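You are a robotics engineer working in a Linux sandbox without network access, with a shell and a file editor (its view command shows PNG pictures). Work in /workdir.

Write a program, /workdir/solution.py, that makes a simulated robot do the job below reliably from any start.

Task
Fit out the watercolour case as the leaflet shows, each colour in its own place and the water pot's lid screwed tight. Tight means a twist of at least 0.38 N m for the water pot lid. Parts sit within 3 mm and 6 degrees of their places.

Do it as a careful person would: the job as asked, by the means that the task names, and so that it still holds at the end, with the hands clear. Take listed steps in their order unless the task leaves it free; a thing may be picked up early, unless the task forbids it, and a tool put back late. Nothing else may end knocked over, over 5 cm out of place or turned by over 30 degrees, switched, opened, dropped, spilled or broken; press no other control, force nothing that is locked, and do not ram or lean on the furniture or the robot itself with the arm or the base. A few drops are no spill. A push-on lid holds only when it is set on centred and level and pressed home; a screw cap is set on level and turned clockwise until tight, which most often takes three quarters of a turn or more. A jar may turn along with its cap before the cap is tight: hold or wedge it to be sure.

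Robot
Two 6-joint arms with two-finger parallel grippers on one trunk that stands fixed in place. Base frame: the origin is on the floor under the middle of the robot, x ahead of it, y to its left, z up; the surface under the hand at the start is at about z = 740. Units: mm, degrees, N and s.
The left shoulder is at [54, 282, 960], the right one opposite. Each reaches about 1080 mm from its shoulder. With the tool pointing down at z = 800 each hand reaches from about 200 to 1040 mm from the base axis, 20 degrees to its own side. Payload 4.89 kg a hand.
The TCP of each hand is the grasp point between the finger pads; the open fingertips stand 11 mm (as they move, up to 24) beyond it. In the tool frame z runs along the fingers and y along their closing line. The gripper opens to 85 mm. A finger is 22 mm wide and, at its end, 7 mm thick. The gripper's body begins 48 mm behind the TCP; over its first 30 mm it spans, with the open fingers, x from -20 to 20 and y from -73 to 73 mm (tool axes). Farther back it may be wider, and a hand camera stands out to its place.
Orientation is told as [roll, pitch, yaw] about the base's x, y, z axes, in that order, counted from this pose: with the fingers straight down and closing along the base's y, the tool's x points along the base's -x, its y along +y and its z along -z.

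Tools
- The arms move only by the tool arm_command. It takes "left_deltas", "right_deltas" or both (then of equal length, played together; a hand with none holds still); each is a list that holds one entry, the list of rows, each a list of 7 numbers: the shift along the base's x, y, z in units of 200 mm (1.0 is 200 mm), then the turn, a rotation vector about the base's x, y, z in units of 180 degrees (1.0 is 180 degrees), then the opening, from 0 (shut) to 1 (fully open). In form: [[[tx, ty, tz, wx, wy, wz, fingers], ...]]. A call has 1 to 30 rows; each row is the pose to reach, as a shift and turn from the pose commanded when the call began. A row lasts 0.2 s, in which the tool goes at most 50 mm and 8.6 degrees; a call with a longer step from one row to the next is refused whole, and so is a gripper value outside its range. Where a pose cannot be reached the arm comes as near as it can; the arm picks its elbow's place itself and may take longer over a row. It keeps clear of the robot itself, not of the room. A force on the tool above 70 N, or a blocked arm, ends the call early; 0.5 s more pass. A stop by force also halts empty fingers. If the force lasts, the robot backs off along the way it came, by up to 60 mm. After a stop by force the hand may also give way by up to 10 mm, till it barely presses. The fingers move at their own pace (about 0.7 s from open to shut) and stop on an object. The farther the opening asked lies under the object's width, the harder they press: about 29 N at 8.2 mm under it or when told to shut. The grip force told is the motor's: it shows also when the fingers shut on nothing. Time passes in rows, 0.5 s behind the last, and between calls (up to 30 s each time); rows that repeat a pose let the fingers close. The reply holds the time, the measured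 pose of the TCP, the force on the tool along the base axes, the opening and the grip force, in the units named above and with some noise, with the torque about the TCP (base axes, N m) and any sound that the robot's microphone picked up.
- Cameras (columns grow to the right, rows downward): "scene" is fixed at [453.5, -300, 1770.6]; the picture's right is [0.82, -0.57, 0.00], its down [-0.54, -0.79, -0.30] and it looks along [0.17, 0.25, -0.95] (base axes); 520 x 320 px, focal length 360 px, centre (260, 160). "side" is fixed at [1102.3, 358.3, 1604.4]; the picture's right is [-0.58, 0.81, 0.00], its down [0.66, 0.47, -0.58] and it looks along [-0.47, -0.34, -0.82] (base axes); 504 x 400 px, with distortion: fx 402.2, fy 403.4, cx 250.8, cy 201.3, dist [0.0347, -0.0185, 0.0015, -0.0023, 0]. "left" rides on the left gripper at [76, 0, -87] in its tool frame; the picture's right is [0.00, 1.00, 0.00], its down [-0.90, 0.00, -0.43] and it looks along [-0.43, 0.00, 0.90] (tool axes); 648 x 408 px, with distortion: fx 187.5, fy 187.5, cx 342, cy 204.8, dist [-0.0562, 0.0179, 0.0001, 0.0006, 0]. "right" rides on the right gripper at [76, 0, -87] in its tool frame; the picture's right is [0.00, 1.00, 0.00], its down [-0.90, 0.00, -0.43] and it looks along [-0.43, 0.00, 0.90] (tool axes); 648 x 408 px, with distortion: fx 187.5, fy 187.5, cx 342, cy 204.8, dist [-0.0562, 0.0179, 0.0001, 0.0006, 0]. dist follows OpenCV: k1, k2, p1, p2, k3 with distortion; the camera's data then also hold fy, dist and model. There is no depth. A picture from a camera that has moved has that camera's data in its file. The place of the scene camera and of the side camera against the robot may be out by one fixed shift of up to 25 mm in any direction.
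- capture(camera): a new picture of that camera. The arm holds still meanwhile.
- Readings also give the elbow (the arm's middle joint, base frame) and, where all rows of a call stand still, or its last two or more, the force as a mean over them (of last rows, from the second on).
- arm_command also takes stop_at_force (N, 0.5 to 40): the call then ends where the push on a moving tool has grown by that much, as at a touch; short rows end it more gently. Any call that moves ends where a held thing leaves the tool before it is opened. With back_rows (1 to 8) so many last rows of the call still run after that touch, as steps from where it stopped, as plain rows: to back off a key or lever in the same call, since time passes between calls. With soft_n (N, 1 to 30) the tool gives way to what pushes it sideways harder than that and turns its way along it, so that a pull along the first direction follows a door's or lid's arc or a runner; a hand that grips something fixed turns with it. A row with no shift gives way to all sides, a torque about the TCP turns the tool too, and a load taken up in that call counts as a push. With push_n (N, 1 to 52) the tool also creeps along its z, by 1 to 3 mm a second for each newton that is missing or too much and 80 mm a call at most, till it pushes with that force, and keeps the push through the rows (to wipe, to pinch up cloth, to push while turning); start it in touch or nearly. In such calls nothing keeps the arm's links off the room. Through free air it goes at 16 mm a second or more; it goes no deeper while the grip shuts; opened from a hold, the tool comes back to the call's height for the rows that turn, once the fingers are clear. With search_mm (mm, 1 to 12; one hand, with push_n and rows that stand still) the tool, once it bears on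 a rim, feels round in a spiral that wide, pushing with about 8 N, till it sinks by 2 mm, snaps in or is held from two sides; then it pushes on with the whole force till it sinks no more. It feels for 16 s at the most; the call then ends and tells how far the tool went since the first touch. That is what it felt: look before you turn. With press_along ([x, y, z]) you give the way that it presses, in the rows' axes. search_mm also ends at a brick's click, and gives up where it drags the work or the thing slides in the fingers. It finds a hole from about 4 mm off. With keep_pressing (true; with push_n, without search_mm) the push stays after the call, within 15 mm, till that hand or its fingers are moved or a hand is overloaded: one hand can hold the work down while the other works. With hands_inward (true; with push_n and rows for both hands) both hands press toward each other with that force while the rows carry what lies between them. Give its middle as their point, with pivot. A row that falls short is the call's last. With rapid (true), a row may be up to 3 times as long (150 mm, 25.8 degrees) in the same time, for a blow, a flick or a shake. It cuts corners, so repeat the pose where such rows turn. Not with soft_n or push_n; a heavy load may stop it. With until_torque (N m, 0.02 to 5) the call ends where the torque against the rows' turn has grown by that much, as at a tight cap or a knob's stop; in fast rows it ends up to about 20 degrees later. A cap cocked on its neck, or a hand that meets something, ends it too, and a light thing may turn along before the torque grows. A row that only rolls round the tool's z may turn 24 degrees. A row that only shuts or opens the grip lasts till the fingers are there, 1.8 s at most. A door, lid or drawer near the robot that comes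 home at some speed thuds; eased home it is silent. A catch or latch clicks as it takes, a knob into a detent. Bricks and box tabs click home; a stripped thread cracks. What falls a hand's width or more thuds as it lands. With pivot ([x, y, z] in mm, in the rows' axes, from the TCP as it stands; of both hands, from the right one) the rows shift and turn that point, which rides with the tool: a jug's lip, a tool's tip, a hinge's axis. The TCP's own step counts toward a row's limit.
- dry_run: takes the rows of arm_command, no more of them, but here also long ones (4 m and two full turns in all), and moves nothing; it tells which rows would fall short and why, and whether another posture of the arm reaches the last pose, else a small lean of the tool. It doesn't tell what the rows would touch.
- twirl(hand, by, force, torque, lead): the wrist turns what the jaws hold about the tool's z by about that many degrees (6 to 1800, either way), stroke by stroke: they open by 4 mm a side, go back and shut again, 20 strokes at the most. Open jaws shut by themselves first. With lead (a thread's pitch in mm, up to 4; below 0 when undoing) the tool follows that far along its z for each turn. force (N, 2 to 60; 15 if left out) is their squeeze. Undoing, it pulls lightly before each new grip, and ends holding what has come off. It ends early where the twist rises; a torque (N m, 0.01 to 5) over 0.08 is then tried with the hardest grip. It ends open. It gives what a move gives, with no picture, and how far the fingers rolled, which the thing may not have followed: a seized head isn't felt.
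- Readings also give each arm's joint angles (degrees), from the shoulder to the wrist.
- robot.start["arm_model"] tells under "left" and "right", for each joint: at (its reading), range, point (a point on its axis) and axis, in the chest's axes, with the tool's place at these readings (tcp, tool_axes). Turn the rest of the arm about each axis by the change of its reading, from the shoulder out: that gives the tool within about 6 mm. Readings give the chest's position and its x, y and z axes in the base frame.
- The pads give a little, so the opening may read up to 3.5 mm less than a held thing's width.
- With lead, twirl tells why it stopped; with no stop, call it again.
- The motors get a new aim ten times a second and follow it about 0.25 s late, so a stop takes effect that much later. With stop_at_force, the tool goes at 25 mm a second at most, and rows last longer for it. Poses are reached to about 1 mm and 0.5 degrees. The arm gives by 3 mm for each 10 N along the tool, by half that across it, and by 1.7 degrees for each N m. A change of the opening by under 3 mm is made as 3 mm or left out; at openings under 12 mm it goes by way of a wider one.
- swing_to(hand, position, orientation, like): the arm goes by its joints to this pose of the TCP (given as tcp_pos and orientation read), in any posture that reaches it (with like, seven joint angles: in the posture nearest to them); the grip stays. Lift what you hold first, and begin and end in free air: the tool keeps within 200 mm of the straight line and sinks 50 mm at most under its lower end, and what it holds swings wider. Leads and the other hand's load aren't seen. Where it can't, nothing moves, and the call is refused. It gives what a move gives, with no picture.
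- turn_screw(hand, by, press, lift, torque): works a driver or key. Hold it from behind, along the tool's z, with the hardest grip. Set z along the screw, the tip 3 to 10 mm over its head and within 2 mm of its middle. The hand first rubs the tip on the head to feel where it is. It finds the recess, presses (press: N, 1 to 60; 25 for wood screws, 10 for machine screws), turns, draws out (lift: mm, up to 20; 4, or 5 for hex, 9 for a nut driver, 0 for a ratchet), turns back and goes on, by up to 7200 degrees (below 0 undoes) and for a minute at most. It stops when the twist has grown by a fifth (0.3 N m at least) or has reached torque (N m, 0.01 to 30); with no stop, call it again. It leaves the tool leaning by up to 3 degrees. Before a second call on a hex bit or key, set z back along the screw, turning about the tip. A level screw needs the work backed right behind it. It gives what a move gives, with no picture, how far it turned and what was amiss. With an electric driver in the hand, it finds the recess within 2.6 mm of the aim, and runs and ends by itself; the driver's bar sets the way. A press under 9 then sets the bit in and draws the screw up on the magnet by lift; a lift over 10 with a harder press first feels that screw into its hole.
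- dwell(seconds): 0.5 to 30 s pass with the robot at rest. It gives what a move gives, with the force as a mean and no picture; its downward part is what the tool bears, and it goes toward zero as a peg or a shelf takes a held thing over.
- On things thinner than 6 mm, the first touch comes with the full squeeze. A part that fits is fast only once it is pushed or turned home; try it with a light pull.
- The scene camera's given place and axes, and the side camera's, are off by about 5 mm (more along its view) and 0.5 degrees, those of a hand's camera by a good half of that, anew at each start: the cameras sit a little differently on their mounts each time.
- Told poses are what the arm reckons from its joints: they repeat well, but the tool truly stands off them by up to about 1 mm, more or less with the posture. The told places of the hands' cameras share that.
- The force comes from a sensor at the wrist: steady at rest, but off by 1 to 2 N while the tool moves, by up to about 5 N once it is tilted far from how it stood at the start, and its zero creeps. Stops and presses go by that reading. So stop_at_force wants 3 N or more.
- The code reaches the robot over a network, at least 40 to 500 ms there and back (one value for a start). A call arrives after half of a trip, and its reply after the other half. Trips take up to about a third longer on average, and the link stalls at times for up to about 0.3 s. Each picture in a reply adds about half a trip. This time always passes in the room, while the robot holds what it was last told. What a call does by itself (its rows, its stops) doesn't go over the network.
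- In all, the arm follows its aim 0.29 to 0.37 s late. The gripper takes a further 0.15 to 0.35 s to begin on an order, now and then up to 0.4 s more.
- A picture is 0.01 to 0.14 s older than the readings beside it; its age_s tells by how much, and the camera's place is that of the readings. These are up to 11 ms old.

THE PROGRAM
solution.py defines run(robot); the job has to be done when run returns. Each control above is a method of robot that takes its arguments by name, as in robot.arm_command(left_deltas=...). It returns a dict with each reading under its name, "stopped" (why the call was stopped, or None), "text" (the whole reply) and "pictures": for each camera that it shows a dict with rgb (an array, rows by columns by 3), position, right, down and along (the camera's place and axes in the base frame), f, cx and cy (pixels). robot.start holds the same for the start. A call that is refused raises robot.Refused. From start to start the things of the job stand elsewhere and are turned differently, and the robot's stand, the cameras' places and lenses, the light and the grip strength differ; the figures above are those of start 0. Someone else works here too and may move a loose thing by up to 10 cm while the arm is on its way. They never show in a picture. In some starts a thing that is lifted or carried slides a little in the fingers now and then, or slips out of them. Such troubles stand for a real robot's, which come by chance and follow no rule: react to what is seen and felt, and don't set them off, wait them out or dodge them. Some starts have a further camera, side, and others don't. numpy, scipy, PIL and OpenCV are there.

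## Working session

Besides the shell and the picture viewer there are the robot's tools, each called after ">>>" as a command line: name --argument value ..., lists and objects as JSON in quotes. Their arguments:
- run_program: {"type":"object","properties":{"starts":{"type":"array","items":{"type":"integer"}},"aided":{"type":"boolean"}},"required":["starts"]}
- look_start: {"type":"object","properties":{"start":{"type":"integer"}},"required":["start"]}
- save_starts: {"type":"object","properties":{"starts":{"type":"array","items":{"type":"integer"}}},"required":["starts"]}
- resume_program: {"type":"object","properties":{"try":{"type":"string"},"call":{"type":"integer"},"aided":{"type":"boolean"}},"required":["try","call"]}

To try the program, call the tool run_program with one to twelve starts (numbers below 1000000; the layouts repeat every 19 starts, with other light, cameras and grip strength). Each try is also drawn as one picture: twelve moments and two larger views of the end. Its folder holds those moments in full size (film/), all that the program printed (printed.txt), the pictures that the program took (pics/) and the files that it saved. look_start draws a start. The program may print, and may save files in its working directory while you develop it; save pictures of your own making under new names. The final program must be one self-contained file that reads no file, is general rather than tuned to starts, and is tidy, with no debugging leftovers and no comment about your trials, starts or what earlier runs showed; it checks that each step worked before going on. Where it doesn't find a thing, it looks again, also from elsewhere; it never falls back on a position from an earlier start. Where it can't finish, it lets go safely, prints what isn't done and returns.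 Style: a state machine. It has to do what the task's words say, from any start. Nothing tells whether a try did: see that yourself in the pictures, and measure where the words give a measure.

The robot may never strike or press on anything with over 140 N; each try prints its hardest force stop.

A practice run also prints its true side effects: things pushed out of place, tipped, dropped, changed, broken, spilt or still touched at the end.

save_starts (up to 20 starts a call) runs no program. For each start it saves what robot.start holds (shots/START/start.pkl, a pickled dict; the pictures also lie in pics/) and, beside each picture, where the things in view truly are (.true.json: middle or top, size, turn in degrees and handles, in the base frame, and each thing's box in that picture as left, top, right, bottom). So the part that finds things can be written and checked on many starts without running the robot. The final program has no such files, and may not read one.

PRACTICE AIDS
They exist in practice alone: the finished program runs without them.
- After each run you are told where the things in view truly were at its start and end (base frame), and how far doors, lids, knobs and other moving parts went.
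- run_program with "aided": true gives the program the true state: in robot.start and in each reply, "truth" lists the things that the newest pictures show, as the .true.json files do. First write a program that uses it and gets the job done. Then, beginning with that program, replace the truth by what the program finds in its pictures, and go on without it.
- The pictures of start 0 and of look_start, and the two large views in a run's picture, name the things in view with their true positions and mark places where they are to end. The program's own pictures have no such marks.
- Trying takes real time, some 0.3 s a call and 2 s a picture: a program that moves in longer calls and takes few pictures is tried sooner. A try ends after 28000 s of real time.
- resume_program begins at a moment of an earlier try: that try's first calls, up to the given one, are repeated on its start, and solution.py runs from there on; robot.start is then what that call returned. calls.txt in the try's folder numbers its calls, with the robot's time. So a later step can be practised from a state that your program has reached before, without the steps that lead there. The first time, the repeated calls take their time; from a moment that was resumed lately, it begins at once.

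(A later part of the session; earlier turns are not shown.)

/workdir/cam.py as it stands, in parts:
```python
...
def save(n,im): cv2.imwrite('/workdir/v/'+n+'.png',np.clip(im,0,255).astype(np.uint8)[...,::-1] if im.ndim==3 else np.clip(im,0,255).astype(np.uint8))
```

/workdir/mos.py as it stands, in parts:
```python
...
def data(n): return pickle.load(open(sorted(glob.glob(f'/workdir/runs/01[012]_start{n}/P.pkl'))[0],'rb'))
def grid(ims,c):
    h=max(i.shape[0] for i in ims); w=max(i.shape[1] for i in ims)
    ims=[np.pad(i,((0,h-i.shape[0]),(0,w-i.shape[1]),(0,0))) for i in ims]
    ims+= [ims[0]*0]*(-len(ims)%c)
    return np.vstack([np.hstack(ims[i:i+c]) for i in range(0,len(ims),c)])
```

```bash
cd /workdir && cat src/4_vision.py src/5_recognise.py
```

```text
# ---------------------------------------------------------------- seeing

FINGER_ROW = 224


def sample(image, pixels):
    """The image at these (column, row) places."""
    at = [pixels[..., 1], pixels[..., 0]]
    if image.ndim == 2:
        return map_coordinates(image, at, order=1, mode='nearest')
    return np.stack([sample(image[..., c], pixels) for c in range(image.shape[2])], -1)


def edge_field(rgb):
    """Edge directions as doubled-angle vectors: long at a clear edge, whatever its polarity."""
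    r, g, b = cv2.split(np.log(cv2.GaussianBlur(rgb, (0, 0), 0.7) + 25))
    total = 0
    for channel in ((r + g + b) / 3, 1.5 * (r - b), 2 * g - r - b):
        dy, dx = np.gradient(channel)
        total = total + (dx + 1j * dy) ** 2
    peak = cv2.dilate(np.abs(total).astype(np.float32), np.ones((3, 3)))
    return (total / (peak + 0.035 ** 2)).astype(np.complex64)


class View:
    """One picture with its camera, the boxes of the hand in front of it, and the mat's colour."""

    def __init__(self, picture, mount, blocks, wood):
        u, _, vt = np.linalg.svd(np.array([picture['right'], picture['down'], picture['along']], float).T)
        self.told = shift(picture['position'])
        self.told[:3, :3] = u @ vt
        self.focal = np.array([picture['f'], picture.get('fy', picture['f'])])
        self.centre = np.array([picture['cx'], picture['cy']])
        self.dist = picture.get('dist', np.zeros(5))
        self.rgb = np.asarray(picture['rgb'], np.float32)
        self.blocks, self.wood = blocks, wood
        self.maps = {}
        self.mount(mount)

    def mount(self, correction):
        self.pose = self.told @ correction
        self.eye = place_of(self.pose)

    def project(self, points):
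        """Pixels of the points, and which of them lie in the picture."""
        local = (points - self.eye) @ self.pose[:3, :3]
        depth = np.maximum(local[..., 2], 1)
        x, y = local[..., 0] / depth, local[..., 1] / depth
        k1, k2, p1, p2, k3 = self.dist
        r2 = np.minimum(x * x + y * y, 4)
        gain = 1 + r2 * (k1 + r2 * (k2 + r2 * k3))
        bent = np.stack([x * gain + 2 * p1 * x * y + p2 * (r2 + 2 * x * x),
                         y * gain + 2 * p2 * x * y + p1 * (r2 + 2 * y * y)], -1)
        pixels = bent * self.focal + self.centre
        inside = (r2 < 2.4) & (local[..., 2] > 15) & (pixels > 4).all(-1) \
            & (pixels < np.array(self.rgb.shape[1::-1]) - 5).all(-1)
        return pixels, inside

    def slope(self, points):
        """Pixels per mm along the base's axes, as N x 2 x 3."""
        return np.stack([self.project(points + 0.05 * a)[0] - self.project(points - 0.05 * a)[0]
                         for a in np.eye(3)], -1) * 10

    def sees(self, points):
        points = np.atleast_2d(points)
        return self.project(points)[1] & ~hidden(self.eye, points, self.blocks)

    def colour(self, points):
        return np.median(sample(self.rgb, self.project(points)[0]), 0)

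    def ceiling(self):
        """The level at which each channel clips."""
        if 'ceiling' not in self.maps:
            self.maps['ceiling'] = np.percentile(self.rgb[::2, ::2].reshape(-1, 3), 99.9, axis=0)
        return self.maps['ceiling']

    def tint(self, name):
        if name not in self.maps:
            r, g, b = cv2.split(cv2.GaussianBlur(self.rgb, (0, 0), 0.6))
            wr, wg, wb = self.wood
            if name == 'wood':
                value = r - 0.8 * b
            elif name == 'white':
                value = 1.5 * (np.minimum(np.minimum(r, g), b) - 0.7 * wb / wr * np.maximum(np.maximum(r, g), b))
            elif name == 'red':
                value = wg / wr * r - g
            else:
                value = (b - wb / wr * r) * (1.5 if name == 'cool' else -1.5)
            self.maps[name] = value
        return self.maps[name]

    def edges(self):
        if 'edges' not in self.maps:
            self.maps['edges'] = edge_field(self.rgb)
        return self.maps['edges']


def match_edges(shape, pose, view, reach, blocks):
    """Seeks the shape's edges in a view, within reach pixels of where the pose puts them.

    Gives the points in sight, their pixel shift per mm, the offsets found and which were found.
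    """
    step = shape.steps(pose[None], view.eye)[0]
    points = carry(pose, shape.points[step != 0])
    tangents = shape.tangents[step != 0] @ pose[:3, :3].T * step[step != 0, None]
    sight = points - view.eye
    margin = np.linalg.norm(sight, axis=1, keepdims=True) / view.focal[0]
    outside = points - 2 * margin * unit(np.cross(tangents, sight))
    pixels, keep = view.project(points)
    if shape.blocks:
        keep &= ~hidden(view.eye, outside + sight, view.blocks + blocks + moved(pose, shape.blocks))
        keep &= ~hidden(view.eye, points - 0.5 * unit(sight), moved(pose, shape.blocks))
    else:
        keep &= ~hidden(view.eye, outside - 2 * unit(sight), view.blocks + blocks)
    points, pixels = points[keep], pixels[keep]
    slope = view.slope(points)
    along = unit(np.einsum('nij,nj->ni', slope, tangents[keep]))
    across = along[:, ::-1] * [1, -1]
    stations = np.arange(-reach - 1, reach + 1.01, 0.5)
    strip = pixels[:, None, None] + stations[:, None, None] * across[:, None, None] \
        + np.array([-1, 0, 1])[:, None] * along[:, None, None]
    profile = sample(view.tint(shape.tint), strip).mean(2)
    rise, stations = profile[:, 2:] - profile[:, :-2], stations[1:-1]
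    before, middle, after = rise[:, :-2], rise[:, 1:-1], rise[:, 2:]
    peaks = (middle >= before) & (middle >= after) & (middle > 2.5)
    best = np.argmax(peaks * np.sqrt(np.abs(middle)) * np.exp(-(stations[1:-1] / reach) ** 2), 1)
    a, b, c, found = (m[np.arange(len(best)), best] for m in (before, middle, after, peaks))
    offsets = stations[best + 1] + 0.25 * (a - c) / np.minimum(a - 2 * b + c, -1e-6)
    return points, np.einsum('ni,nij->nj', across, slope), np.where(found, offsets, 0), found


def rigid_rows(points, gains, frame):
    """Pixel shifts per mm and per degree of a motion in this frame."""
    gains = gains @ frame[:3, :3]
    return np.hstack([gains, np.radians(np.cross(carry(inverse(frame), points), gains))])


def motion(vector):
    return shift(vector[:3]) @ turn(vector[3:])


def robust_step(rows, offsets, state, spread, scale):
    """The change of state that explains the offsets, with outliers weighed down."""
    prior = np.diag(1 / np.square(spread))
    change, weights = np.zeros(len(state)), 1 / (1 + (offsets / (2 * scale)) ** 2)
    for _ in range(5):
        weighed = rows.T * weights
        change = np.linalg.solve(weighed @ rows + prior, weighed @ offsets - prior @ state)
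        weights = 1 / (1 + ((offsets - rows @ change) / scale) ** 2)
    return change


def fit(shape, pose, views, spread, blocks=(), axes=np.eye(4), reaches=(4, 3, 2, 2)):
    """Refines a pose; spread tells how free it is along and about the axes.

    Gives the pose and the share of the shape's edges that are seen where it puts them.
    """
    frame = put_at(axes, place_of(pose))
    start, state, share = inverse(frame) @ pose, np.zeros(6), 0.0
    for reach in reaches:
        matches = [match_edges(shape, pose, view, reach, list(blocks)) for view in views]
        points, gains, offsets, found = (np.concatenate(m) for m in zip(*matches))
        if found.sum() < 8:
            return pose, 0.0
        rows = rigid_rows(points[found], gains[found], put_at(frame, place_of(pose)))
        change = robust_step(rows, offsets[found], state, spread, reach / 4)
        state += change
        pose = frame @ motion(state) @ start
        share = np.exp(-(offsets[found] - rows @ change) ** 2).sum() / (len(found) + 4)
    return pose, share


def calibrate(case, views):
    """Finds the case and how the camera sits on its mount, from views in differing attitudes."""
    spread = [30, 30, 0.3, 0.02, 0.02, 10, 1, 1, 1, 0.1, 0.1, 0.1]
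    start, state, share = case, np.zeros(12), 0.0
    for reach in (9, 7, 5, 4, 3, 2, 2):
        rows, offsets, total = [], [], 0
        for view in views:
            points, gains, offset, found = match_edges(CASE, case, view, reach, [])
            rows.append(np.hstack([rigid_rows(points, gains, case), -rigid_rows(points, gains, view.pose)])[found])
            offsets.append(offset[found])
            total += len(found)
        rows, offsets = np.vstack(rows), np.concatenate(offsets)
        change = robust_step(rows, offsets, state, spread, reach / 4)
        state += change
        case, mount = start @ motion(state[:6]), motion(state[6:])
        for view in views:
            view.mount(mount)
        share = np.exp(-(offsets - rows @ change) ** 2).sum() / (total + 4)
    return case, mount, share


def plan_field(views, area, z, cell):
    """The views' edges on a level plane, as a map whose columns run along x and rows along y."""
    x0, x1, y0, y1 = area
    x, y = np.meshgrid(np.arange(x0, x1, cell), np.arange(y0, y1, cell))
    points = np.stack([x, y, np.full(x.shape, z)], -1)
    total, weights = 0, 1e-3
    for view in views:
        pixels, inside = view.project(points)
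        inside &= pixels[..., 1] < FINGER_ROW
        sight = points - view.eye
        weight = inside * (200 * sight[..., 2] / np.square(sight).sum(-1)) ** 2
        picture = cv2.remap(view.rgb, pixels.astype(np.float32), None, cv2.INTER_LINEAR,
                            borderMode=cv2.BORDER_REPLICATE)
        total, weights = total + weight * edge_field(picture), weights + weight
    return total / weights


def spot(shape, views, area, z, yaws, count, cell=1.5, apart=18):
    """The likeliest poses of an upright shape whose origin lies at height z, best first."""
    step = shape.steps(np.eye(4)[None], Z * 1e5)[0]
    upper = (step != 0) & (shape.points[:, 2] > shape.points[step != 0, 2].max() - 11)
    points, tangents = shape.points[upper], shape.tangents[upper]
    field = plan_field(views, area, z + points[:, 2].mean(), cell)
    parts = [cv2.GaussianBlur(part.astype(np.float32), (0, 0), 1.0) for part in (field.real, field.imag)]
    radius = int(np.linalg.norm(points[:, :2], axis=1).max() / cell) + 1
    scores = []
    for yaw in yaws:
        column, row = np.round(carry(spin(yaw), points)[:, :2] / cell).astype(int).T + radius
        kernel = np.zeros((2 * radius + 1,) * 2, np.complex64)
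        np.add.at(kernel, (row, column), -(carry(spin(yaw), tangents) @ [1, 1j, 0]) ** 2 / len(points))
        scores.append(sum(cv2.filter2D(part, -1, k.copy(), borderType=cv2.BORDER_CONSTANT)
                          for part, k in zip(parts, (kernel.real, kernel.imag))))
    best, which = np.max(scores, 0), np.argmax(scores, 0)
    poses = []
    for _ in range(count):
        row, column = np.unravel_index(best.argmax(), best.shape)
        pose = shift(area[0] + column * cell, area[2] + row * cell, z) @ spin(yaws[which[row, column]])
        poses.append((pose, best[row, column]))
        cv2.circle(best, (int(column), int(row)), int(apart / cell), -1.0, -1)
    return poses



def edge_scores(shape, poses, views):
    """How well each of many poses lines up with the edges in the views."""
    middle = np.median(place_of(poses), 0)
    offsets = np.einsum('hij,nj->hni', poses[:, :3, :3], shape.points) + (place_of(poses) - middle)[:, None]
    tangents = np.einsum('hij,nj->hni', poses[:, :3, :3], shape.tangents)
    total = 0
    for view in views:
        slope = view.slope(middle[None])[0]
        depth = (middle - view.eye) @ view.pose[:3, 2]
        pixels = view.project(middle)[0] + offsets @ slope.T / (1 + offsets @ view.pose[:3, 2] / depth)[..., None]
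        column, row = np.moveaxis(np.clip(pixels + 0.5, 0, np.array(view.rgb.shape[1::-1]) - 1).astype(int), -1, 0)
        along = tangents @ (slope[0] + 1j * slope[1])
        agree = -(view.edges()[row, column] * np.conj(along) ** 2).real / (np.abs(along) + 1e-6)
        total = total + ((agree - 0.2 * np.abs(along)) * (shape.steps(poses, view.eye) != 0)).sum(1) \
            / np.linalg.norm(slope[0])
    return total / (len(views) * len(shape.points))


def search(kind, middle, levels, views):
    """The pose of a part that lies in any attitude near this point, on one of these levels."""
    rng, count = np.random.default_rng(0), 1500
    lean = unit(rng.normal(size=(count, 3)) * [1, 1, 0]) * rng.uniform(0, 1, (count, 1))
    lean[:count // 2] = 0
    chances = (1, 0, 0) if kind.size[0] > 100 else (0.65, 0.3, 0.05) if kind is PAN else (0.8, 0.05, 0.15)
    lying = np.array([0 * X, 90 * Y, 90 * X])[rng.choice(3, count, p=chances)]
    attitude = Rotation.from_rotvec(rng.uniform(0, 360, (count, 1)) * Z, degrees=True) \
        * Rotation.from_rotvec(lean * min(45, 1400 / kind.size.max()), degrees=True) \
        * Rotation.from_rotvec(lying, degrees=True)
    poses = np.tile(np.eye(4), (count, 1, 1))
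    poses[:, :3, :3] = attitude.as_matrix()
    poses[:, :2, 3] = middle[:2] + rng.normal(0, 4, (count, 2))
    poses[:, 2, 3] = rng.choice(levels, count) + kind.height(poses)
    for keep, reach in ((80, 1.8), (40, 1.2), (20, 0.7), (10, 0.4)):
        best = poses[np.argsort(-edge_scores(kind.shape, poses, views))[:keep]]
        tries = np.repeat(best, 10, 0)
        jitter = Rotation.from_rotvec(rng.normal(0, 120 / kind.size.max() * reach, (len(tries), 3)), degrees=True)
        tries[:, :3, :3] = jitter.as_matrix() @ tries[:, :3, :3]
        tries[:, :3, 3] += rng.normal(0, 0.8 * reach, (len(tries), 3))
        poses = np.vstack([best, tries])
    return poses[edge_scores(kind.shape, poses, views).argmax()]


def best_views(views, point, count):
    """The nearest views that show a point and its surroundings."""
    around = point + 18 * np.array([X, -X, Y, -Y])
    return sorted((v for v in views if v.sees(around).all()), key=lambda v: np.linalg.norm(v.eye - point))[:count]


def face_points(kind, pose):
    """Points about the middle of a part's top."""
    return carry(pose, stack((rectangle(*kind.size[:2] / 6), kind.size[2] / 2), ([[0, 0]], kind.size[2] / 2)))


def hue_fits(kind, pose, views):
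    """Whether the colour at this pose suits the kind, in at least half of the views."""
    colours = np.array([view.colour(face_points(kind, pose)) / view.wood for view in views]) + 0.01
    hues = np.log(colours[:, 2] / colours[:, 0])
    return ((kind.hues[0] < hues) & (hues < kind.hues[1])).mean() >= 0.5


def paint_costs(pan, views):
    """How badly each paint explains the pan's top, for any light, glare and clipping; None if unseen."""
    upness = max(0.0, pan[2, 2])
    light, glare = (grid.reshape(-1, 1, 1) for grid in np.meshgrid(np.linspace(-3, 3, 19), np.linspace(0, 1.5, 16) ** 2))
    shade = (0.62 + 0.38 * upness) * np.exp(light * (0.3 - 0.15 * upness))
    paints = np.array([*PAINTS.values(), SHADED_WHITE])
    shown = ((paints * shade) ** 2.2 + glare * np.array([1, 1.3, 1.75]) ** 2.2) ** (1 / 2.2)
    costs = []
    for view in views:
        if unit(view.eye - place_of(pan)) @ pan[:3, 2] > 0.28:
            miss = (np.minimum(shown * view.wood, view.ceiling()) - view.colour(face_points(PAN, pan))) \
                / (0.06 * view.wood.mean())
            cost = (np.square(miss).sum(2) + light[:, 0] ** 2 + 4 * glare[:, 0]).min(0)
            cost[0] = min(cost[0], cost[-1] + 12 * upness ** 2)
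            costs.append(np.log1p(cost[:-1] / 4))
    return np.mean(costs, 0) if costs else None


def is_coloured(costs):
    return costs is not None and costs.argmin() > 0


def turn_paint_up(pan, like, views):
    """Of the poses in which a pan fills the same box, the one with a colour on top, else the nearest to like."""
    poses = sorted((pan @ turn(180 * axis) for axis in (0 * X, X, Y, Z)), key=lambda p: angle_apart(p, like))
    readings = [(pose, paint_costs(pose, views)) for pose in poses]
    coloured = [(pose, costs) for pose, costs in readings if is_coloured(costs)]
    return min(coloured, key=lambda c: round(c[1].min() - c[1][0], 2)) if coloured else (poses[0], None)


def settle(kind, shape, pose, views, levels, blocks):
    """Fits a part as lying flat and as leaning; flat counts unless leaning explains clearly more."""
    free, free_share = fit(shape, pose, views, [3, 3, 3, 8, 8, 8], blocks, reaches=(5, 3, 2, 2))
    up = free[2, :3]
    axis = np.eye(3)[np.abs(up).argmax()] * np.sign(up[np.abs(up).argmax()])
    if kind.is_round and abs(up[2]) < 0.7:
        axis = up * [1, 1, 0]
    flat = put_at(swing(free[:3, :3] @ axis, Z) @ free, place_of(free))
    flat[2, 3] = min(levels + kind.height(flat), key=lambda z: abs(z - free[2, 3]))
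    flat, flat_share = fit(shape, flat, views, [3, 3, 0.01, 0.01, 0.01, 8], blocks, reaches=(3, 2, 2))
    apart = np.linalg.norm(corners(flat, kind.size / 2) - corners(free, kind.size / 2), axis=1).max()
    return (free, free_share) if apart > 3.5 and free_share > 1.1 * flat_share else (flat, flat_share)


Sighting = namedtuple('Sighting', 'share pose paint')


def locate(kind, guess, views, levels, blocks):
    """The best account of a part that lies near a guessed pose."""
    sightings = []
    for pose in (guess, search(kind, place_of(guess), levels, views)):
        shape, paint = kind.shape, None
        if kind is PAN:
            pose, paint = turn_paint_up(pose, guess, views)
            shape = PAINTED_PAN if is_coloured(paint) else shape
        pose, share = settle(kind, shape, pose, views, levels, blocks)
        if kind is PAN:
            pose, paint = turn_paint_up(pose, pose, views)
        elif kind is BRUSH:
            pose, share = max((pose, share), settle(kind, shape, pose @ spin(180), views, levels, blocks),
                              key=lambda result: result[1])
        sightings.append(Sighting(share * hue_fits(kind, pose, views), pose, paint))
    return sightings[1] if sightings[1].share > 1.05 * sightings[0].share else sightings[0]


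def rim_shadow(pan, view):
    """How dark the line just inside a blank pan's near rim is: a cake of paint makes one, the underside none."""
    sight = (view.eye - place_of(pan)) @ pan[:3, :3]
    near = np.abs(sight[:2]).argmax()
    outward, along = np.eye(3)[near] * np.sign(sight[near]), np.eye(3)[1 - near]
    half = PAN.size / 2
    points = (half[near] - np.arange(-2, 5, 0.2))[:, None] * outward + 6 * np.sign(sight[2]) * Z \
        + np.linspace(-0.6, 0.6, 21)[:, None, None] * half[1 - near] * along
    profile = sample(view.rgb, view.project(carry(pan, points))[0]).mean((0, 2))
    banks = np.minimum(np.maximum.accumulate(profile), np.maximum.accumulate(profile[::-1])[::-1])
    return (1 - profile / banks)[10:28].max()
```

```bash
cd /workdir && cat src/6_scene.py dev.py t_survey.py mk.py tr.py
```

```text
# ---------------------------------------------------------------- what is where

LEAST_SHARE = 0.3


class Part:
    """A part as last seen. A pan's step follows from its colour, so it may change."""

    def __init__(self, step):
        self.step, self.kind = step, step.kind
        self.pose, self.seated = None, False
        self.paint, self.shadows = None, [None, None]

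    def blocks(self):
        return [] if self.pose is None else moved(self.pose, self.kind.body)

    def shape(self):
        return PAINTED_PAN if self.paint is not None else self.kind.shape

    def take(self, sighting):
        self.pose = sighting.pose
        if sighting.paint is not None:
            self.paint = sighting.paint

    def paint_is_underneath(self):
        self.pose = self.pose @ turn(180 * Y)
        self.shadows.reverse()


class Scene:
    """The work station, the case and the parts."""

    def __init__(self, case):
        self.station = self.case = case
        self.parts = [Part(step) for step in LEAFLET]

    def levels(self):
        return self.station[2, 3] + np.array([-MAT_THICKNESS, 0, FLOOR, FLOOR + 3])

    def levels_at(self, point):
        inside = Obstacles(moved(self.case, [CASE_OUTLINE])).gap(point, 1) < 0
        return self.levels()[2:] if inside else self.levels()[:2]

    def of_kind(self, kind):
        return [part for part in self.parts if part.kind is kind]

    def part_blocks(self, but=None):
        return [b for part in self.parts if part is not but for b in part.blocks()]

    def standing(self, but=None):
        """Everything that stands on the table or the mat."""
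        return moved(self.station, FURNITURE) + moved(self.case, CASE.blocks + [CASE_FLOOR]) + self.part_blocks(but)

    def obstacles(self, but=None):
        return Obstacles(moved(self.station, [TABLE, MAT]) + self.standing(but))

    def screens(self, part, point):
        """What may hide the edges of a part near this point."""
        blocks = moved(self.station, [MAT] + LEAFLET_STAND) + moved(self.case, CASE.blocks) \
            + [b for other in self.parts if other is not part and other.kind is not RAIL for b in other.blocks()]
        return [b for b in blocks if Obstacles([b]).clear(point, 2) and not Obstacles([b]).clear(point, 90)]

    def seat(self, part):
        if part.kind is SHUT_POT:
            return self.case @ shift(RING_AT, FLOOR + SHUT_POT.size[2] / 2)
        return self.case @ part.step.seat

    def misfit(self, part, pose):
        """How far a pose is from the part's seat, in mm and degrees."""
        seat = self.seat(part)
        if part.kind.is_round:
            angle = tilt_of(pose)
        elif part.kind is BRUSH:
            angle = angle_between(pose[:3, 0], seat[:3, 0])
        else:
            angle = min(angle_apart(seat @ spin(yaw), pose) for yaw in part.kind.turns)
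        return np.linalg.norm(place_of(pose) - place_of(seat)), angle

    def follow_case(self, views):
        """Updates the case's pose, and that of all that lies in it; tells whether it was seen."""
        blocks = self.part_blocks()
        spread = [5, 5, 0.01, 0.01, 0.01, 3]
        case, share = fit(CASE, self.case, views, spread, blocks)
        if share < 0.4:
            x, y, z = place_of(self.case)
            yaws = yaw_of(self.case) + np.arange(-40, 41, 2)
            for guess, _ in spot(CASE, views, (x - 300, x + 300, y - 350, y + 350), z, yaws, 3, 3, 20):
                near = moved(guess @ inverse(self.case), blocks)
                case, share = max((case, share), fit(CASE, guess, views, spread, near, reaches=(8, 5, 3, 2, 2)),
                                  key=lambda result: result[1])
        if share < LEAST_SHARE:
            return False
        for part in self.parts:
            if part.seated:
                part.pose = case @ inverse(self.case) @ part.pose
        self.case = case
        return True

    def sight(self, part, guess, views):
        point = place_of(guess)
        return locate(part.kind, guess, views, self.levels_at(point), self.screens(part, point))

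    def is_taken(self, pose):
        """Whether something else is known to be at this place; a pan may lie in a rail, though."""
        blocks = moved(self.station, LEAFLET_STAND + [TUB]) \
            + [b for part in self.parts if not (part.kind is RAIL and part.seated) for b in part.blocks()]
        x, y, _ = carry(inverse(self.station), place_of(pose))
        return not Obstacles(blocks).clear(place_of(pose), 5) or x < -210 or abs(y) > 540

    def find(self, kind, views):
        """Gives poses to the parts of a kind that have none, as far as the views show them."""
        missing = [part for part in self.of_kind(kind) if part.pose is None]
        if not missing:
            return
        table = corners(*moved(self.station, [TABLE])[0])
        area = table[:, 0].min() - 40, table[:, 0].max(), table[:, 1].min() - 40, table[:, 1].max() + 40
        yaws = [0] if kind.is_round else np.arange(0, 180, 3 if kind.size[0] > 100 else 12)
        z = self.station[2, 3] + kind.size[2] / 2 + (8 if kind is BRUSH else -3)
        sightings = []
        for guess, _ in spot(kind.shape, views, area, z, yaws, 150, 1.5 if kind in (PAN, BRUSH) else 2):
            near = [] if self.is_taken(guess) else best_views(views, place_of(guess), 4)
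            if len(near) > 1 and hue_fits(kind, guess, near):
                sighting = self.sight(missing[0], guess, near)
                in_case = self.levels_at(place_of(guess))[0] > self.station[2, 3]
                sightings.append((sighting.share - 0.15 * in_case, sighting))
            if len(sightings) >= 8 + 2 * len(missing):
                break
        for _, sighting in sorted(sightings, key=lambda s: -s[0]):
            if missing and sighting.share > LEAST_SHARE and not self.is_taken(sighting.pose):
                missing.pop(0).take(sighting)

    def survey(self, views):
        """Forgets the loose parts that are no longer where they were, and seeks all that are missing."""
        for part in self.parts:
            if part.pose is not None and not part.seated:
                near = best_views(views, place_of(part.pose), 4)
                sighting = self.sight(part, part.pose, near) if len(near) > 1 else None
                if sighting and sighting.share > 0.4:
                    part.take(sighting)
                else:
                    part.pose = None
            if part.pose is None:
                part.paint, part.shadows = None, [None, None]
        for kind in (RAIL, BRUSH, SHUT_POT, POT, LID, DISH, SPONGE, PAN):
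            self.find(kind, views)
        self.deal_colours()

    def deal_colours(self):
        """Gives each loose pan the free place whose colour suits it best, all things considered."""
        pans = [pan for pan in self.of_kind(PAN) if not pan.seated]
        steps = [pan.step for pan in pans]
        blank = np.array([0.0] + [1.0] * (len(PAINTS) - 1))
        costs = np.array([0 * blank if pan.pose is None else blank if pan.paint is None else pan.paint for pan in pans])
        if pans:
            columns = [list(PAINTS).index(step.name.split()[0]) for step in steps]
            for row, column in zip(*linear_sum_assignment(costs[:, columns])):
                pans[row].step = steps[column]
        self.parts.sort(key=lambda part: [step.name for step in LEAFLET].index(part.step.name))
import os,pickle,glob,time; os.system('python /workdir/mk.py')
from M import *
from mos import data,grid,save
np.set_printoptions(precision=2,suppress=True,linewidth=160)
NS=[int(f.split('start')[1].split('/')[0]) for f in sorted(glob.glob('/workdir/runs/01[01]_*/P.pkl'))]
def toolpose(p):
    T=shift(p['tcp']); T[:3,:3]=Rotation.from_euler('xyz',p['ori'],degrees=True).as_matrix()@np.diag([-1,1,-1.]); return T
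def view(p,m=np.eye(4),w=85,wood=np.array([175,135,97.])): return View(p,m,moved(toolpose(p),finger_blocks(w)+palm_blocks(w)),wood)
def matcol(case,V):
    pts=carry(case,[[x,y,0] for x in range(-160,80,12) for y in [*range(-400,-170,12),*range(180,410,12)]]); return np.median(np.vstack([sample(v.rgb,v.project(pts[v.sees(pts)])[0]) for v in V]),0)
def truth(P): return list({(t['name'],tuple(t['centre'])):t for p in P for t in (p['truth'] or [])}.values())
def draw(shape,pose,v,blocks=[],s=4,r=None,reach=2):
    pts,g,o,f=match_edges(shape,pose,v,reach,list(blocks)); px=v.project(pts)[0]
    im=cv2.resize(v.rgb,None,fx=s,fy=s,interpolation=cv2.INTER_CUBIC).clip(0,255).astype(np.uint8)
    for u,k,d in zip(px,f,o): cv2.circle(im,tuple(np.round((u+.5)*s-.5).astype(int)),1,(0,255,0) if k and abs(d)<.8 else (255,0,255) if k else (255,0,0),-1)
    if r:
        c=(v.project(place_of(pose))[0]*s).astype(int).clip(0,[647*s,407*s]); im=np.pad(im,((r*s,r*s),(r*s,r*s),(0,0)))[c[1]:c[1]+2*r*s,c[0]:c[0]+2*r*s]
    return im

def wire(v,blocks,s=1,im=None,col=(0,255,0)):
    if im is None: im=cv2.resize(v.rgb,None,fx=s,fy=s,interpolation=cv2.INTER_CUBIC).clip(0,255).astype(np.uint8)
    for b in blocks:
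        C=corners(*b)
        for i in range(8):
            for k in(1,2,4):
                if not i&k:
                    px,ok=v.project(C[i]+np.linspace(0,1,30)[:,None]*(C[i|k]-C[i]))
                    for u in px[ok]: cv2.circle(im,tuple(np.round((u+.5)*s-.5).astype(int)),0 if s<2 else 1,col,-1)
    return im
from dev import *
import sys
cal=pickle.load(open('cal.pkl','rb')); ims=[]
for n in (NS if len(sys.argv)<2 else eval(sys.argv[1])):
    P=data(n)['P']; T=truth(P); V=[]
    for h in('left','right'):
        case,m=cal[n,h]; W=[view(p,m) for p in P if p['hand']==h and p['tag'] in('survey','cal')]; w=matcol(case,W[:5])
        for v in W: v.wood=w
        V+=W
    t0=time.time(); S=Scene(put_at(case,[*case[:2,3],749.3])); S.survey(V); out='%d %.0fs:'%(n,time.time()-t0)
    for p in S.parts:
        if p.pose is None: out+=' MISSING '+p.step.name; continue
        rel=inverse(case)@p.pose; nm=p.step.name; bad=False
        c=[t for t in T if (nm.split()[0] in t['name'].split() if p.kind is PAN else nm.split()[-1] in t['name'].split()[-1:])]
        if c:
            t=min(c,key=lambda t:np.linalg.norm(t['centre']-place_of(p.pose))); e=np.linalg.norm(t['centre']-place_of(p.pose))
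            if e>2.5 or abs(t['tilt']-tilt_of(p.pose))>7: out+=' [%s e%.1f tilt %d/%d%s]'%(nm,e,tilt_of(p.pose),t['tilt'],' blank' if p.kind is PAN and p.paint is None else ''); bad=True
        else:
            if tilt_of(p.pose)>1 and p.kind is not BRUSH or p.kind is BRUSH and (abs(yaw_of(rel)+90)>2 or np.linalg.norm(place_of(rel)-[-143.5,22,15])>2.5): out+=' (%s %s t%d y%d)'%(nm,place_of(rel).round(),tilt_of(p.pose),yaw_of(rel)); bad=True
        if bad: ims+=[draw(p.shape(),p.pose,v,r=32,s=2) for v in best_views(V,place_of(p.pose),2)]
    print(out,flush=True)
if ims: save('a',grid(ims[:80],10))
import glob,sys
def text(): return ''.join(open(f).read() for f in sorted(glob.glob('/workdir/src/[0-9]*.py')))
open('/workdir/M.py','w').write(text())
if len(sys.argv)>1:
    open('/workdir/solution.py','w').write(text()+''.join(open(f).read() for f in sys.argv[1:] if f!='final'))
import json,glob,pickle,numpy as np
def truth(n):
    T={}
    for f in glob.glob(f'/workdir/shots/{n}/pics/*.true.json'):
        for t in json.load(open(f))['things']: T[(t['name'],tuple(t['centre']))]=t
    return list(T.values())
def case(n): return np.array([t for t in truth(n) if t['name']=='watercolour case'][0]['centre'])
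def ld(n): return pickle.load(open(f'/workdir/shots/{n}/start.pkl','rb'))
```

```bash
cd /workdir && cat mos.py base.py collect.py lidtest.py; cat s10.py
```

```text
from cam import *; import pickle,glob
def data(n): return pickle.load(open(sorted(glob.glob(f'/workdir/runs/01[012]_start{n}/P.pkl'))[0],'rb'))
def grid(ims,c):
    h=max(i.shape[0] for i in ims); w=max(i.shape[1] for i in ims)
    ims=[np.pad(i,((0,h-i.shape[0]),(0,w-i.shape[1]),(0,0))) for i in ims]
    ims+= [ims[0]*0]*(-len(ims)%c)
    return np.vstack([np.hstack(ims[i:i+c]) for i in range(0,len(ims),c)])
import numpy as np, pickle
from scipy.spatial.transform import Rotation as Rot
def rot(o): return Rot.from_euler('xyz',o,degrees=True)
class A:
    def __init__(s,robot):
        s.r=robot; s.last=robot.start; s.P=[]
        s.cmd={h:(np.array(s.last[h+'_tcp_pos']),rot(s.last[h+'_orientation'])) for h in('left','right')}
        s.w={'left':1.0,'right':1.0}
    def move(s,h,p,o=None,w=None,step=40,hold=0,**kw):
        p0,r0=s.cmd[h]
        if w is not None: s.w[h]=w/85
        r1=r0 if o is None else o if isinstance(o,Rot) else rot(o)
        dp=np.array(p)-p0; dr=(r1*r0.inv()).as_rotvec(degrees=True)
        n=int(max(1,np.ceil(np.linalg.norm(dp)/step),np.ceil(np.linalg.norm(dr)/8)))
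        rows=[[*(dp*k/n/200),*(dr*k/n/180),s.w[h]] for k in list(range(1,n+1))+[n]*hold]
        rows=[[float(x) for x in r] for r in rows]
        s.last=L=s.r.arm_command(**{h+'_deltas':[rows]},**kw)
        s.cmd[h]=(np.array(p,float),r1)
        m=np.array(L[h+'_tcp_pos']); mr=rot(L[h+'_orientation'])
        print(h,np.round(p,1),'err',np.round(m-p,1),np.round((mr*r1.inv()).as_rotvec(degrees=True),1),'F',L[h+'_force'],'T',L[h+'_wrist_torque'],'w',L[h+'_width'],L[h+'_grasp_force'],L['stopped'],L['t'])
        if L['stopped']: s.cmd[h]=(m,mr)
        return L
    def cap(s,h,tag=''):
        p=s.r.capture(camera=h)['pictures'][h]; p['tcp']=s.last.get(h+'_tcp_pos'); p['ori']=s.last.get(h+'_orientation'); p['hand']=h; p['tag']=tag;p['w']=s.last.get(h+'_width')
        s.P.append(p); pickle.dump(s.P,open('P.pkl','wb')); return p
    def look(s,h,x,y,z,yaw=0,pitch=0,tag=''):
        r=rot([0,pitch,yaw]); s.move(h,np.array([x,y,z])-r.apply([-76,0,87]),r,hold=1); return s.cap(h,tag)
def run(robot):
    a=A(robot)
    T=robot.start['truth']; 
    C=[np.array(t['centre'][:2]) for t in T if t['name']=='watercolour case'][0]
    base={'left':np.array([60,420.]),'right':np.array([60,-420.])}
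    out=[]
    def go(h,p,o):
        p0,r0=a.cmd[h]; y0=a.yaw[h]; t0=a.tilt[h]
        n=int(max(1,np.ceil(np.linalg.norm(p-p0)/45),np.ceil((abs(o[0]-y0)+np.linalg.norm(o[1]-t0))/8)))
        poses=[(p0+(p-p0)*k/n,Rot.from_rotvec(t0+(o[1]-t0)*k/n,degrees=True)*rot([0,0,y0+(o[0]-y0)*k/n])) for k in range(1,n+1)]
        poses.append(poses[-1])
        for i in range(0,len(poses),19):
            p0,r0=a.cmd[h]; ch=poses[i:i+19]
            rows=[[float(x) for x in (*((q-p0)/200),*((r*r0.inv()).as_rotvec(degrees=True)/180),1.0)] for q,r in ch]
            L=robot.arm_command(**{h+'_deltas':[rows]}); a.cmd[h]=ch[-1]; a.last=L
        m=np.array(L[h+'_tcp_pos']); a.yaw[h],a.tilt[h]=o
        if np.linalg.norm(m-p)>3 or L['stopped']:
            print('short',h,p,m,L['stopped']); a.cmd[h]=(m,rot(L[h+'_orientation']))
    def look(h,c,yaw,tag,tilt=(0,0,0)):
        tilt=np.array(tilt,float); r=Rot.from_rotvec(tilt,degrees=True)*rot([0,0,yaw]); p=np.array(c,float)-r.apply([-76,0,87])
        W=p+r.apply([0,0,242]); d=W[:2]-base[h]; mx=np.hypot(95+np.sqrt(805**2-(W[2]-960)**2),134)
        if np.linalg.norm(d)>mx: p[:2]-=d*(1-mx/np.linalg.norm(d))
        go(h,p,(yaw,tilt)); c=robot.capture(camera=h); q=c['pictures'][h]
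        q.update(tcp=a.last[h+'_tcp_pos'],ori=a.last[h+'_orientation'],hand=h,tag=tag,truth=c.get('truth')); out.append(q)
    a.yaw={'left':0,'right':0}; a.tilt={'left':np.zeros(3),'right':np.zeros(3)}
    Z=np.zeros(3)
    for h,s in(('left',1),('right',-1)):
        o='left' if h=='right' else 'right'
        go(o,np.array([480,-s*520,1050.]),(0,Z))
        look(h,(560,s*150,1150),0,'over')
        look(h,(C[0]-50,C[1]+s*20,950),0,'cal')
        look(h,(C[0]-20,C[1]+s*60,950),-s*100,'cal')
        look(h,(C[0]-20,C[1]-s*20,950),s*70,'cal')
        look(h,(C[0]-130,C[1]+s*40,930),-s*20,'cal',(0,-25,0))
        look(h,(C[0]-40,C[1]+s*140,950),0,'cal',(-s*25,0,0))
        for x,y in((-150,190),(-150,320),(-150,450),(-20,450),(-20,320),(-20,190)):
            look(h,(C[0]+x,C[1]+s*y,960),0,'survey')
        if h=='left':
            pans={t['name']:t for q in out for t in (q['truth'] or []) if 'paint pan' in t['name']}
            odd=sorted(pans.values(),key=lambda t:-t['tilt'])[:2]
            for t in odd:
                x,y=t['centre'][:2]; z=940 if x>C[0]+40 else 900
                look(h,(x-60,y,z),0,'close '+t['name']); look(h,(x-10,y+70,z),-60,'close '+t['name']); look(h,(x-10,y-70,z),60,'close '+t['name'])
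            for t in pans.values():
                if t['tilt']>170 or ('white' in t['name'] and t['tilt']<10):
                    c=np.array(t['centre']); yaw=(t['yaw']+45)%90-45
                    if c[0]>C[0]-30 or np.linalg.norm(c[:2]-base[h])>900: continue
                    e=rot([0,0,yaw]).apply([1,0,0]); tilt=-45*rot([0,0,yaw]).apply([0,1,0])
                    look(h,c-e*45+[0,0,130],yaw,'pre '+t['name'],tilt); look(h,c-e*45+[0,0,58],yaw,'macro '+t['name'],tilt); go(h,a.cmd[h][0]+[0,0,80],(yaw,tilt))
            go(h,a.cmd[h][0]+[0,0,100],(0,Z))
    pickle.dump(dict(P=out,start=robot.start),open('P.pkl','wb'))
def tip(w): return 24.3-57.15+np.sqrt(57.15**2-(w/2-5.5)**2)
def run(robot):
    a=A(robot); h='right'; pot=np.array([811.3,-174.6]); a.w['left']=56/85; a.w[h]=0
    L=a.move(h,a.cmd[h][0]+[0,0,40],hold=2); a.cmd[h]=(np.array(L[h+'_tcp_pos']),rot(L[h+'_orientation'])); a.cap(h)
    psi=-25; el=25; base=830; z=base+817.9-3-757+2
    a.move(h,[*pot,z],[0,0,20]); a.move(h,[*pot,z],[0,0,psi+180]); a.cap(h)
    R=rot([0,el-90,psi]); d=R.apply([0,0,-1]); n=R.apply([1,0,0]); e=rot([0,0,psi]).apply([1,0,0])
    U=np.array([*pot,base+18])+8*e; T=U-11*n-tip(36)*d
    a.move('left',[650,100,950],R); a.move('left',T-100*d+[0,0,10],R); a.cap('left'); a.move('left',T-45*d,R); a.cap('left')
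    a.move('left',T,R,step=4,stop_at_force=5); a.cap('left')
    a.move('left',T,R,w=0,hold=2); a.cap('left'); a.cap('side'); a.cap(h)
    y0=psi+180+45
    for k in range(8):
        a.move(h,a.cmd[h][0],w=50,hold=1); a.move(h,[*pot,z+2.5],[0,0,y0])
        a.move(h,[*pot,z+2.5],w=0,hold=1)
        for j in range(3):
            L=a.move(h,[*pot,z+2.5],[0,0,y0-30*(j+1)],hold=1,until_torque=.15); print('   L',L['left_force'],L['left_wrist_torque'],L['left_width'],L['left_grasp_force'])
            if L['stopped']: break
        if L['stopped']: print(L['stopped']); break
    for k in range(20):
        L=a.move(h,a.cmd[h][0],Rot.from_euler('z',-1,degrees=True)*a.cmd[h][1],hold=1); print('   L',L['left_force'],L['left_wrist_torque'],L['left_width'],L['left_grasp_force'])
    a.cap(h); a.cap('left')
from dev import *
import sys
cal=pickle.load(open('cal.pkl','rb'))
S={k:[] for k in('rail','dish','sponge','lid','pot','brush')}
for n in (17,3,19,21,24,28,29,36):
    P=data(n)['P']; case,m=cal[n,'right']; T=truth(P); c=place_of(case)
    V=[view(p,m) for p in P if p['hand']=='right' and p['tag'] in('survey','cal')]; w=matcol(case,V[:5])
    for v in V: v.wood=w
    def add(k,p): S[k].append((put_at(p,[*p[:2,3],c[2]]),best_views(V,place_of(p),3)))
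    add('rail',[shift(t['centre'])@spin(t['yaw']) for t in T if 'rail' in t['name']][-1])
    t=[t for t in T if 'dish' in t['name']][0]
    if t['tilt']<1: add('dish',shift(t['centre'])@spin(t['yaw']))
    add('sponge',shift(c+[64,-199,10])); add('brush',shift(c+[-143.5,22,15])@spin(-90))
    if n!=29: add('lid',shift(c+[-3,-236 if n!=19 and n!=21 and n!=36 else -226,6]))
    if n in(19,21,24): add('pot',spot(POT.shape,V,(c[0]-100,c[0]+120,c[1]-420,c[1]-250),c[2]+21,[0],1)[0][0])
P=pickle.load(open('runs/003_start0/P.pkl','rb')); case,m=pickle.load(open('cal0.pkl','rb')); V=[view(p,m) for p in P[:24]]; w=matcol(case,V)
for v in V: v.wood=w
for k,p in dict(rail=shift(700.5,-345.5,749)@spin(90),dish=shift(834.5,-445.6,749)@spin(106.6),sponge=shift(830.7,-260.2,749),pot=shift(810.5,-367.5,749),lid=shift(773.6,-286.3,749),brush=shift(622,-38,749)@spin(-90)).items(): S[k]+=[(p,best_views(V,place_of(p),6))]*2
def box(t): return lambda p:Shape(t,ridges(stack((rectangle(p[0],p[1]),p[2]),(rectangle(p[3],p[4]),p[5])),3))
MK=dict(rail=(box('cool'),[80.5,18.5,0,80.5,18.5,8]),dish=(box('cool'),[26,20,0,26,20,15]),sponge=(box('yellow'),[20,13,0,20,13,18]),
 lid=(lambda p:Shape('cool',round_edges((p[0],p[1]),(p[2],p[3]))),[20.3,0,20.3,13]),
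 pot=(lambda p:Shape('cool',round_edges((p[0],p[1]),(p[0],p[2]),(p[3],p[4])),[decal(circle(p[5]),p[4],4)]),[19.3,0,27,16.8,42,13.8]),
 brush=(lambda p:Shape('red',ridges(stack((circle(p[0],12),-p[1]),(circle(p[2],12),-p[3]),(circle(p[2],12),p[1]))[:,[2,0,1]]+[0,0,p[4]],4.)),[2.7,63,5,35,16]))
ims=[]
for k,(mk,p) in MK.items():
    p=np.array(p,float); sp=[5,5,.001,.001,.001,4]
    D=[(fit(mk(p),q,W,sp,reaches=(9,6,4,2))[0],W) for q,W in S[k]]
    def ev(p):
        sh=mk(p); return np.mean([fit(sh,q,W,sp,reaches=(2.5,2))[1] for q,W in D])
    b=b0=ev(p)
    for st in(1,1,.5,.3):
        for i in range(len(p)):
            for s in(1,-1):
                q=p.copy(); q[i]+=s*st; e=ev(q)
                if e>b+.002: b,p=e,q; break
    print(k,p,'%.2f->%.2f'%(b0,b),flush=True)
    q,W=D[-1]; q=fit(mk(p),q,W,sp)[0]; ims+=[draw(mk(p),q,w,r=42,s=3) for w in W[:5]]
save('a',grid(ims,5))
```

View /workdir/start0/pics/000_scene.png

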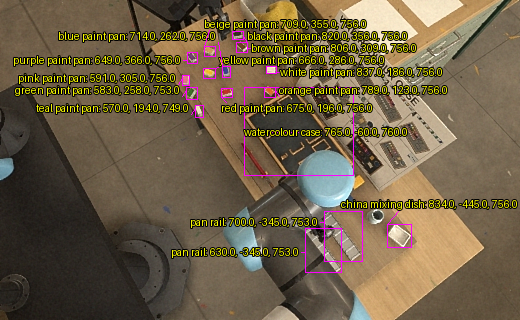

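```bash
cd /workdir && export OMP_NUM_THREADS=1 && cat > t0.py <<'E'
from dev import *
P=data(17)['P']
print([(p['hand'][0],p['tag']) for p in P])
ims=[p['rgb'][:260] for p in P if p['tag']=='survey']
save('a',grid(ims,3))
E
python t0.py
```

```text
[('l', 'over'), ('l', 'cal'), ('l', 'cal'), ('l', 'cal'), ('l', 'cal'), ('l', 'cal'), ('l', 'survey'), ('l', 'survey'), ('l', 'survey'), ('l', 'survey'), ('l', 'survey'), ('l', 'survey'), ('l', 'cross'), ('l', 'cross'), ('l', 'cross'), ('l', 'close white paint pan'), ('l', 'close white paint pan'), ('l', 'close white paint pan'), ('l', 'close white paint pan'), ('l', 'close white paint pan'), ('l', 'close white paint pan'), ('r', 'over'), ('r', 'cal'), ('r', 'cal'), ('r', 'cal'), ('r', 'cal'), ('r', 'cal'), ('r', 'survey'), ('r', 'survey'), ('r', 'survey'), ('r', 'survey'), ('r', 'survey'), ('r', 'survey'), ('r', 'cross'), ('r', 'cross'), ('r', 'cross')]
```

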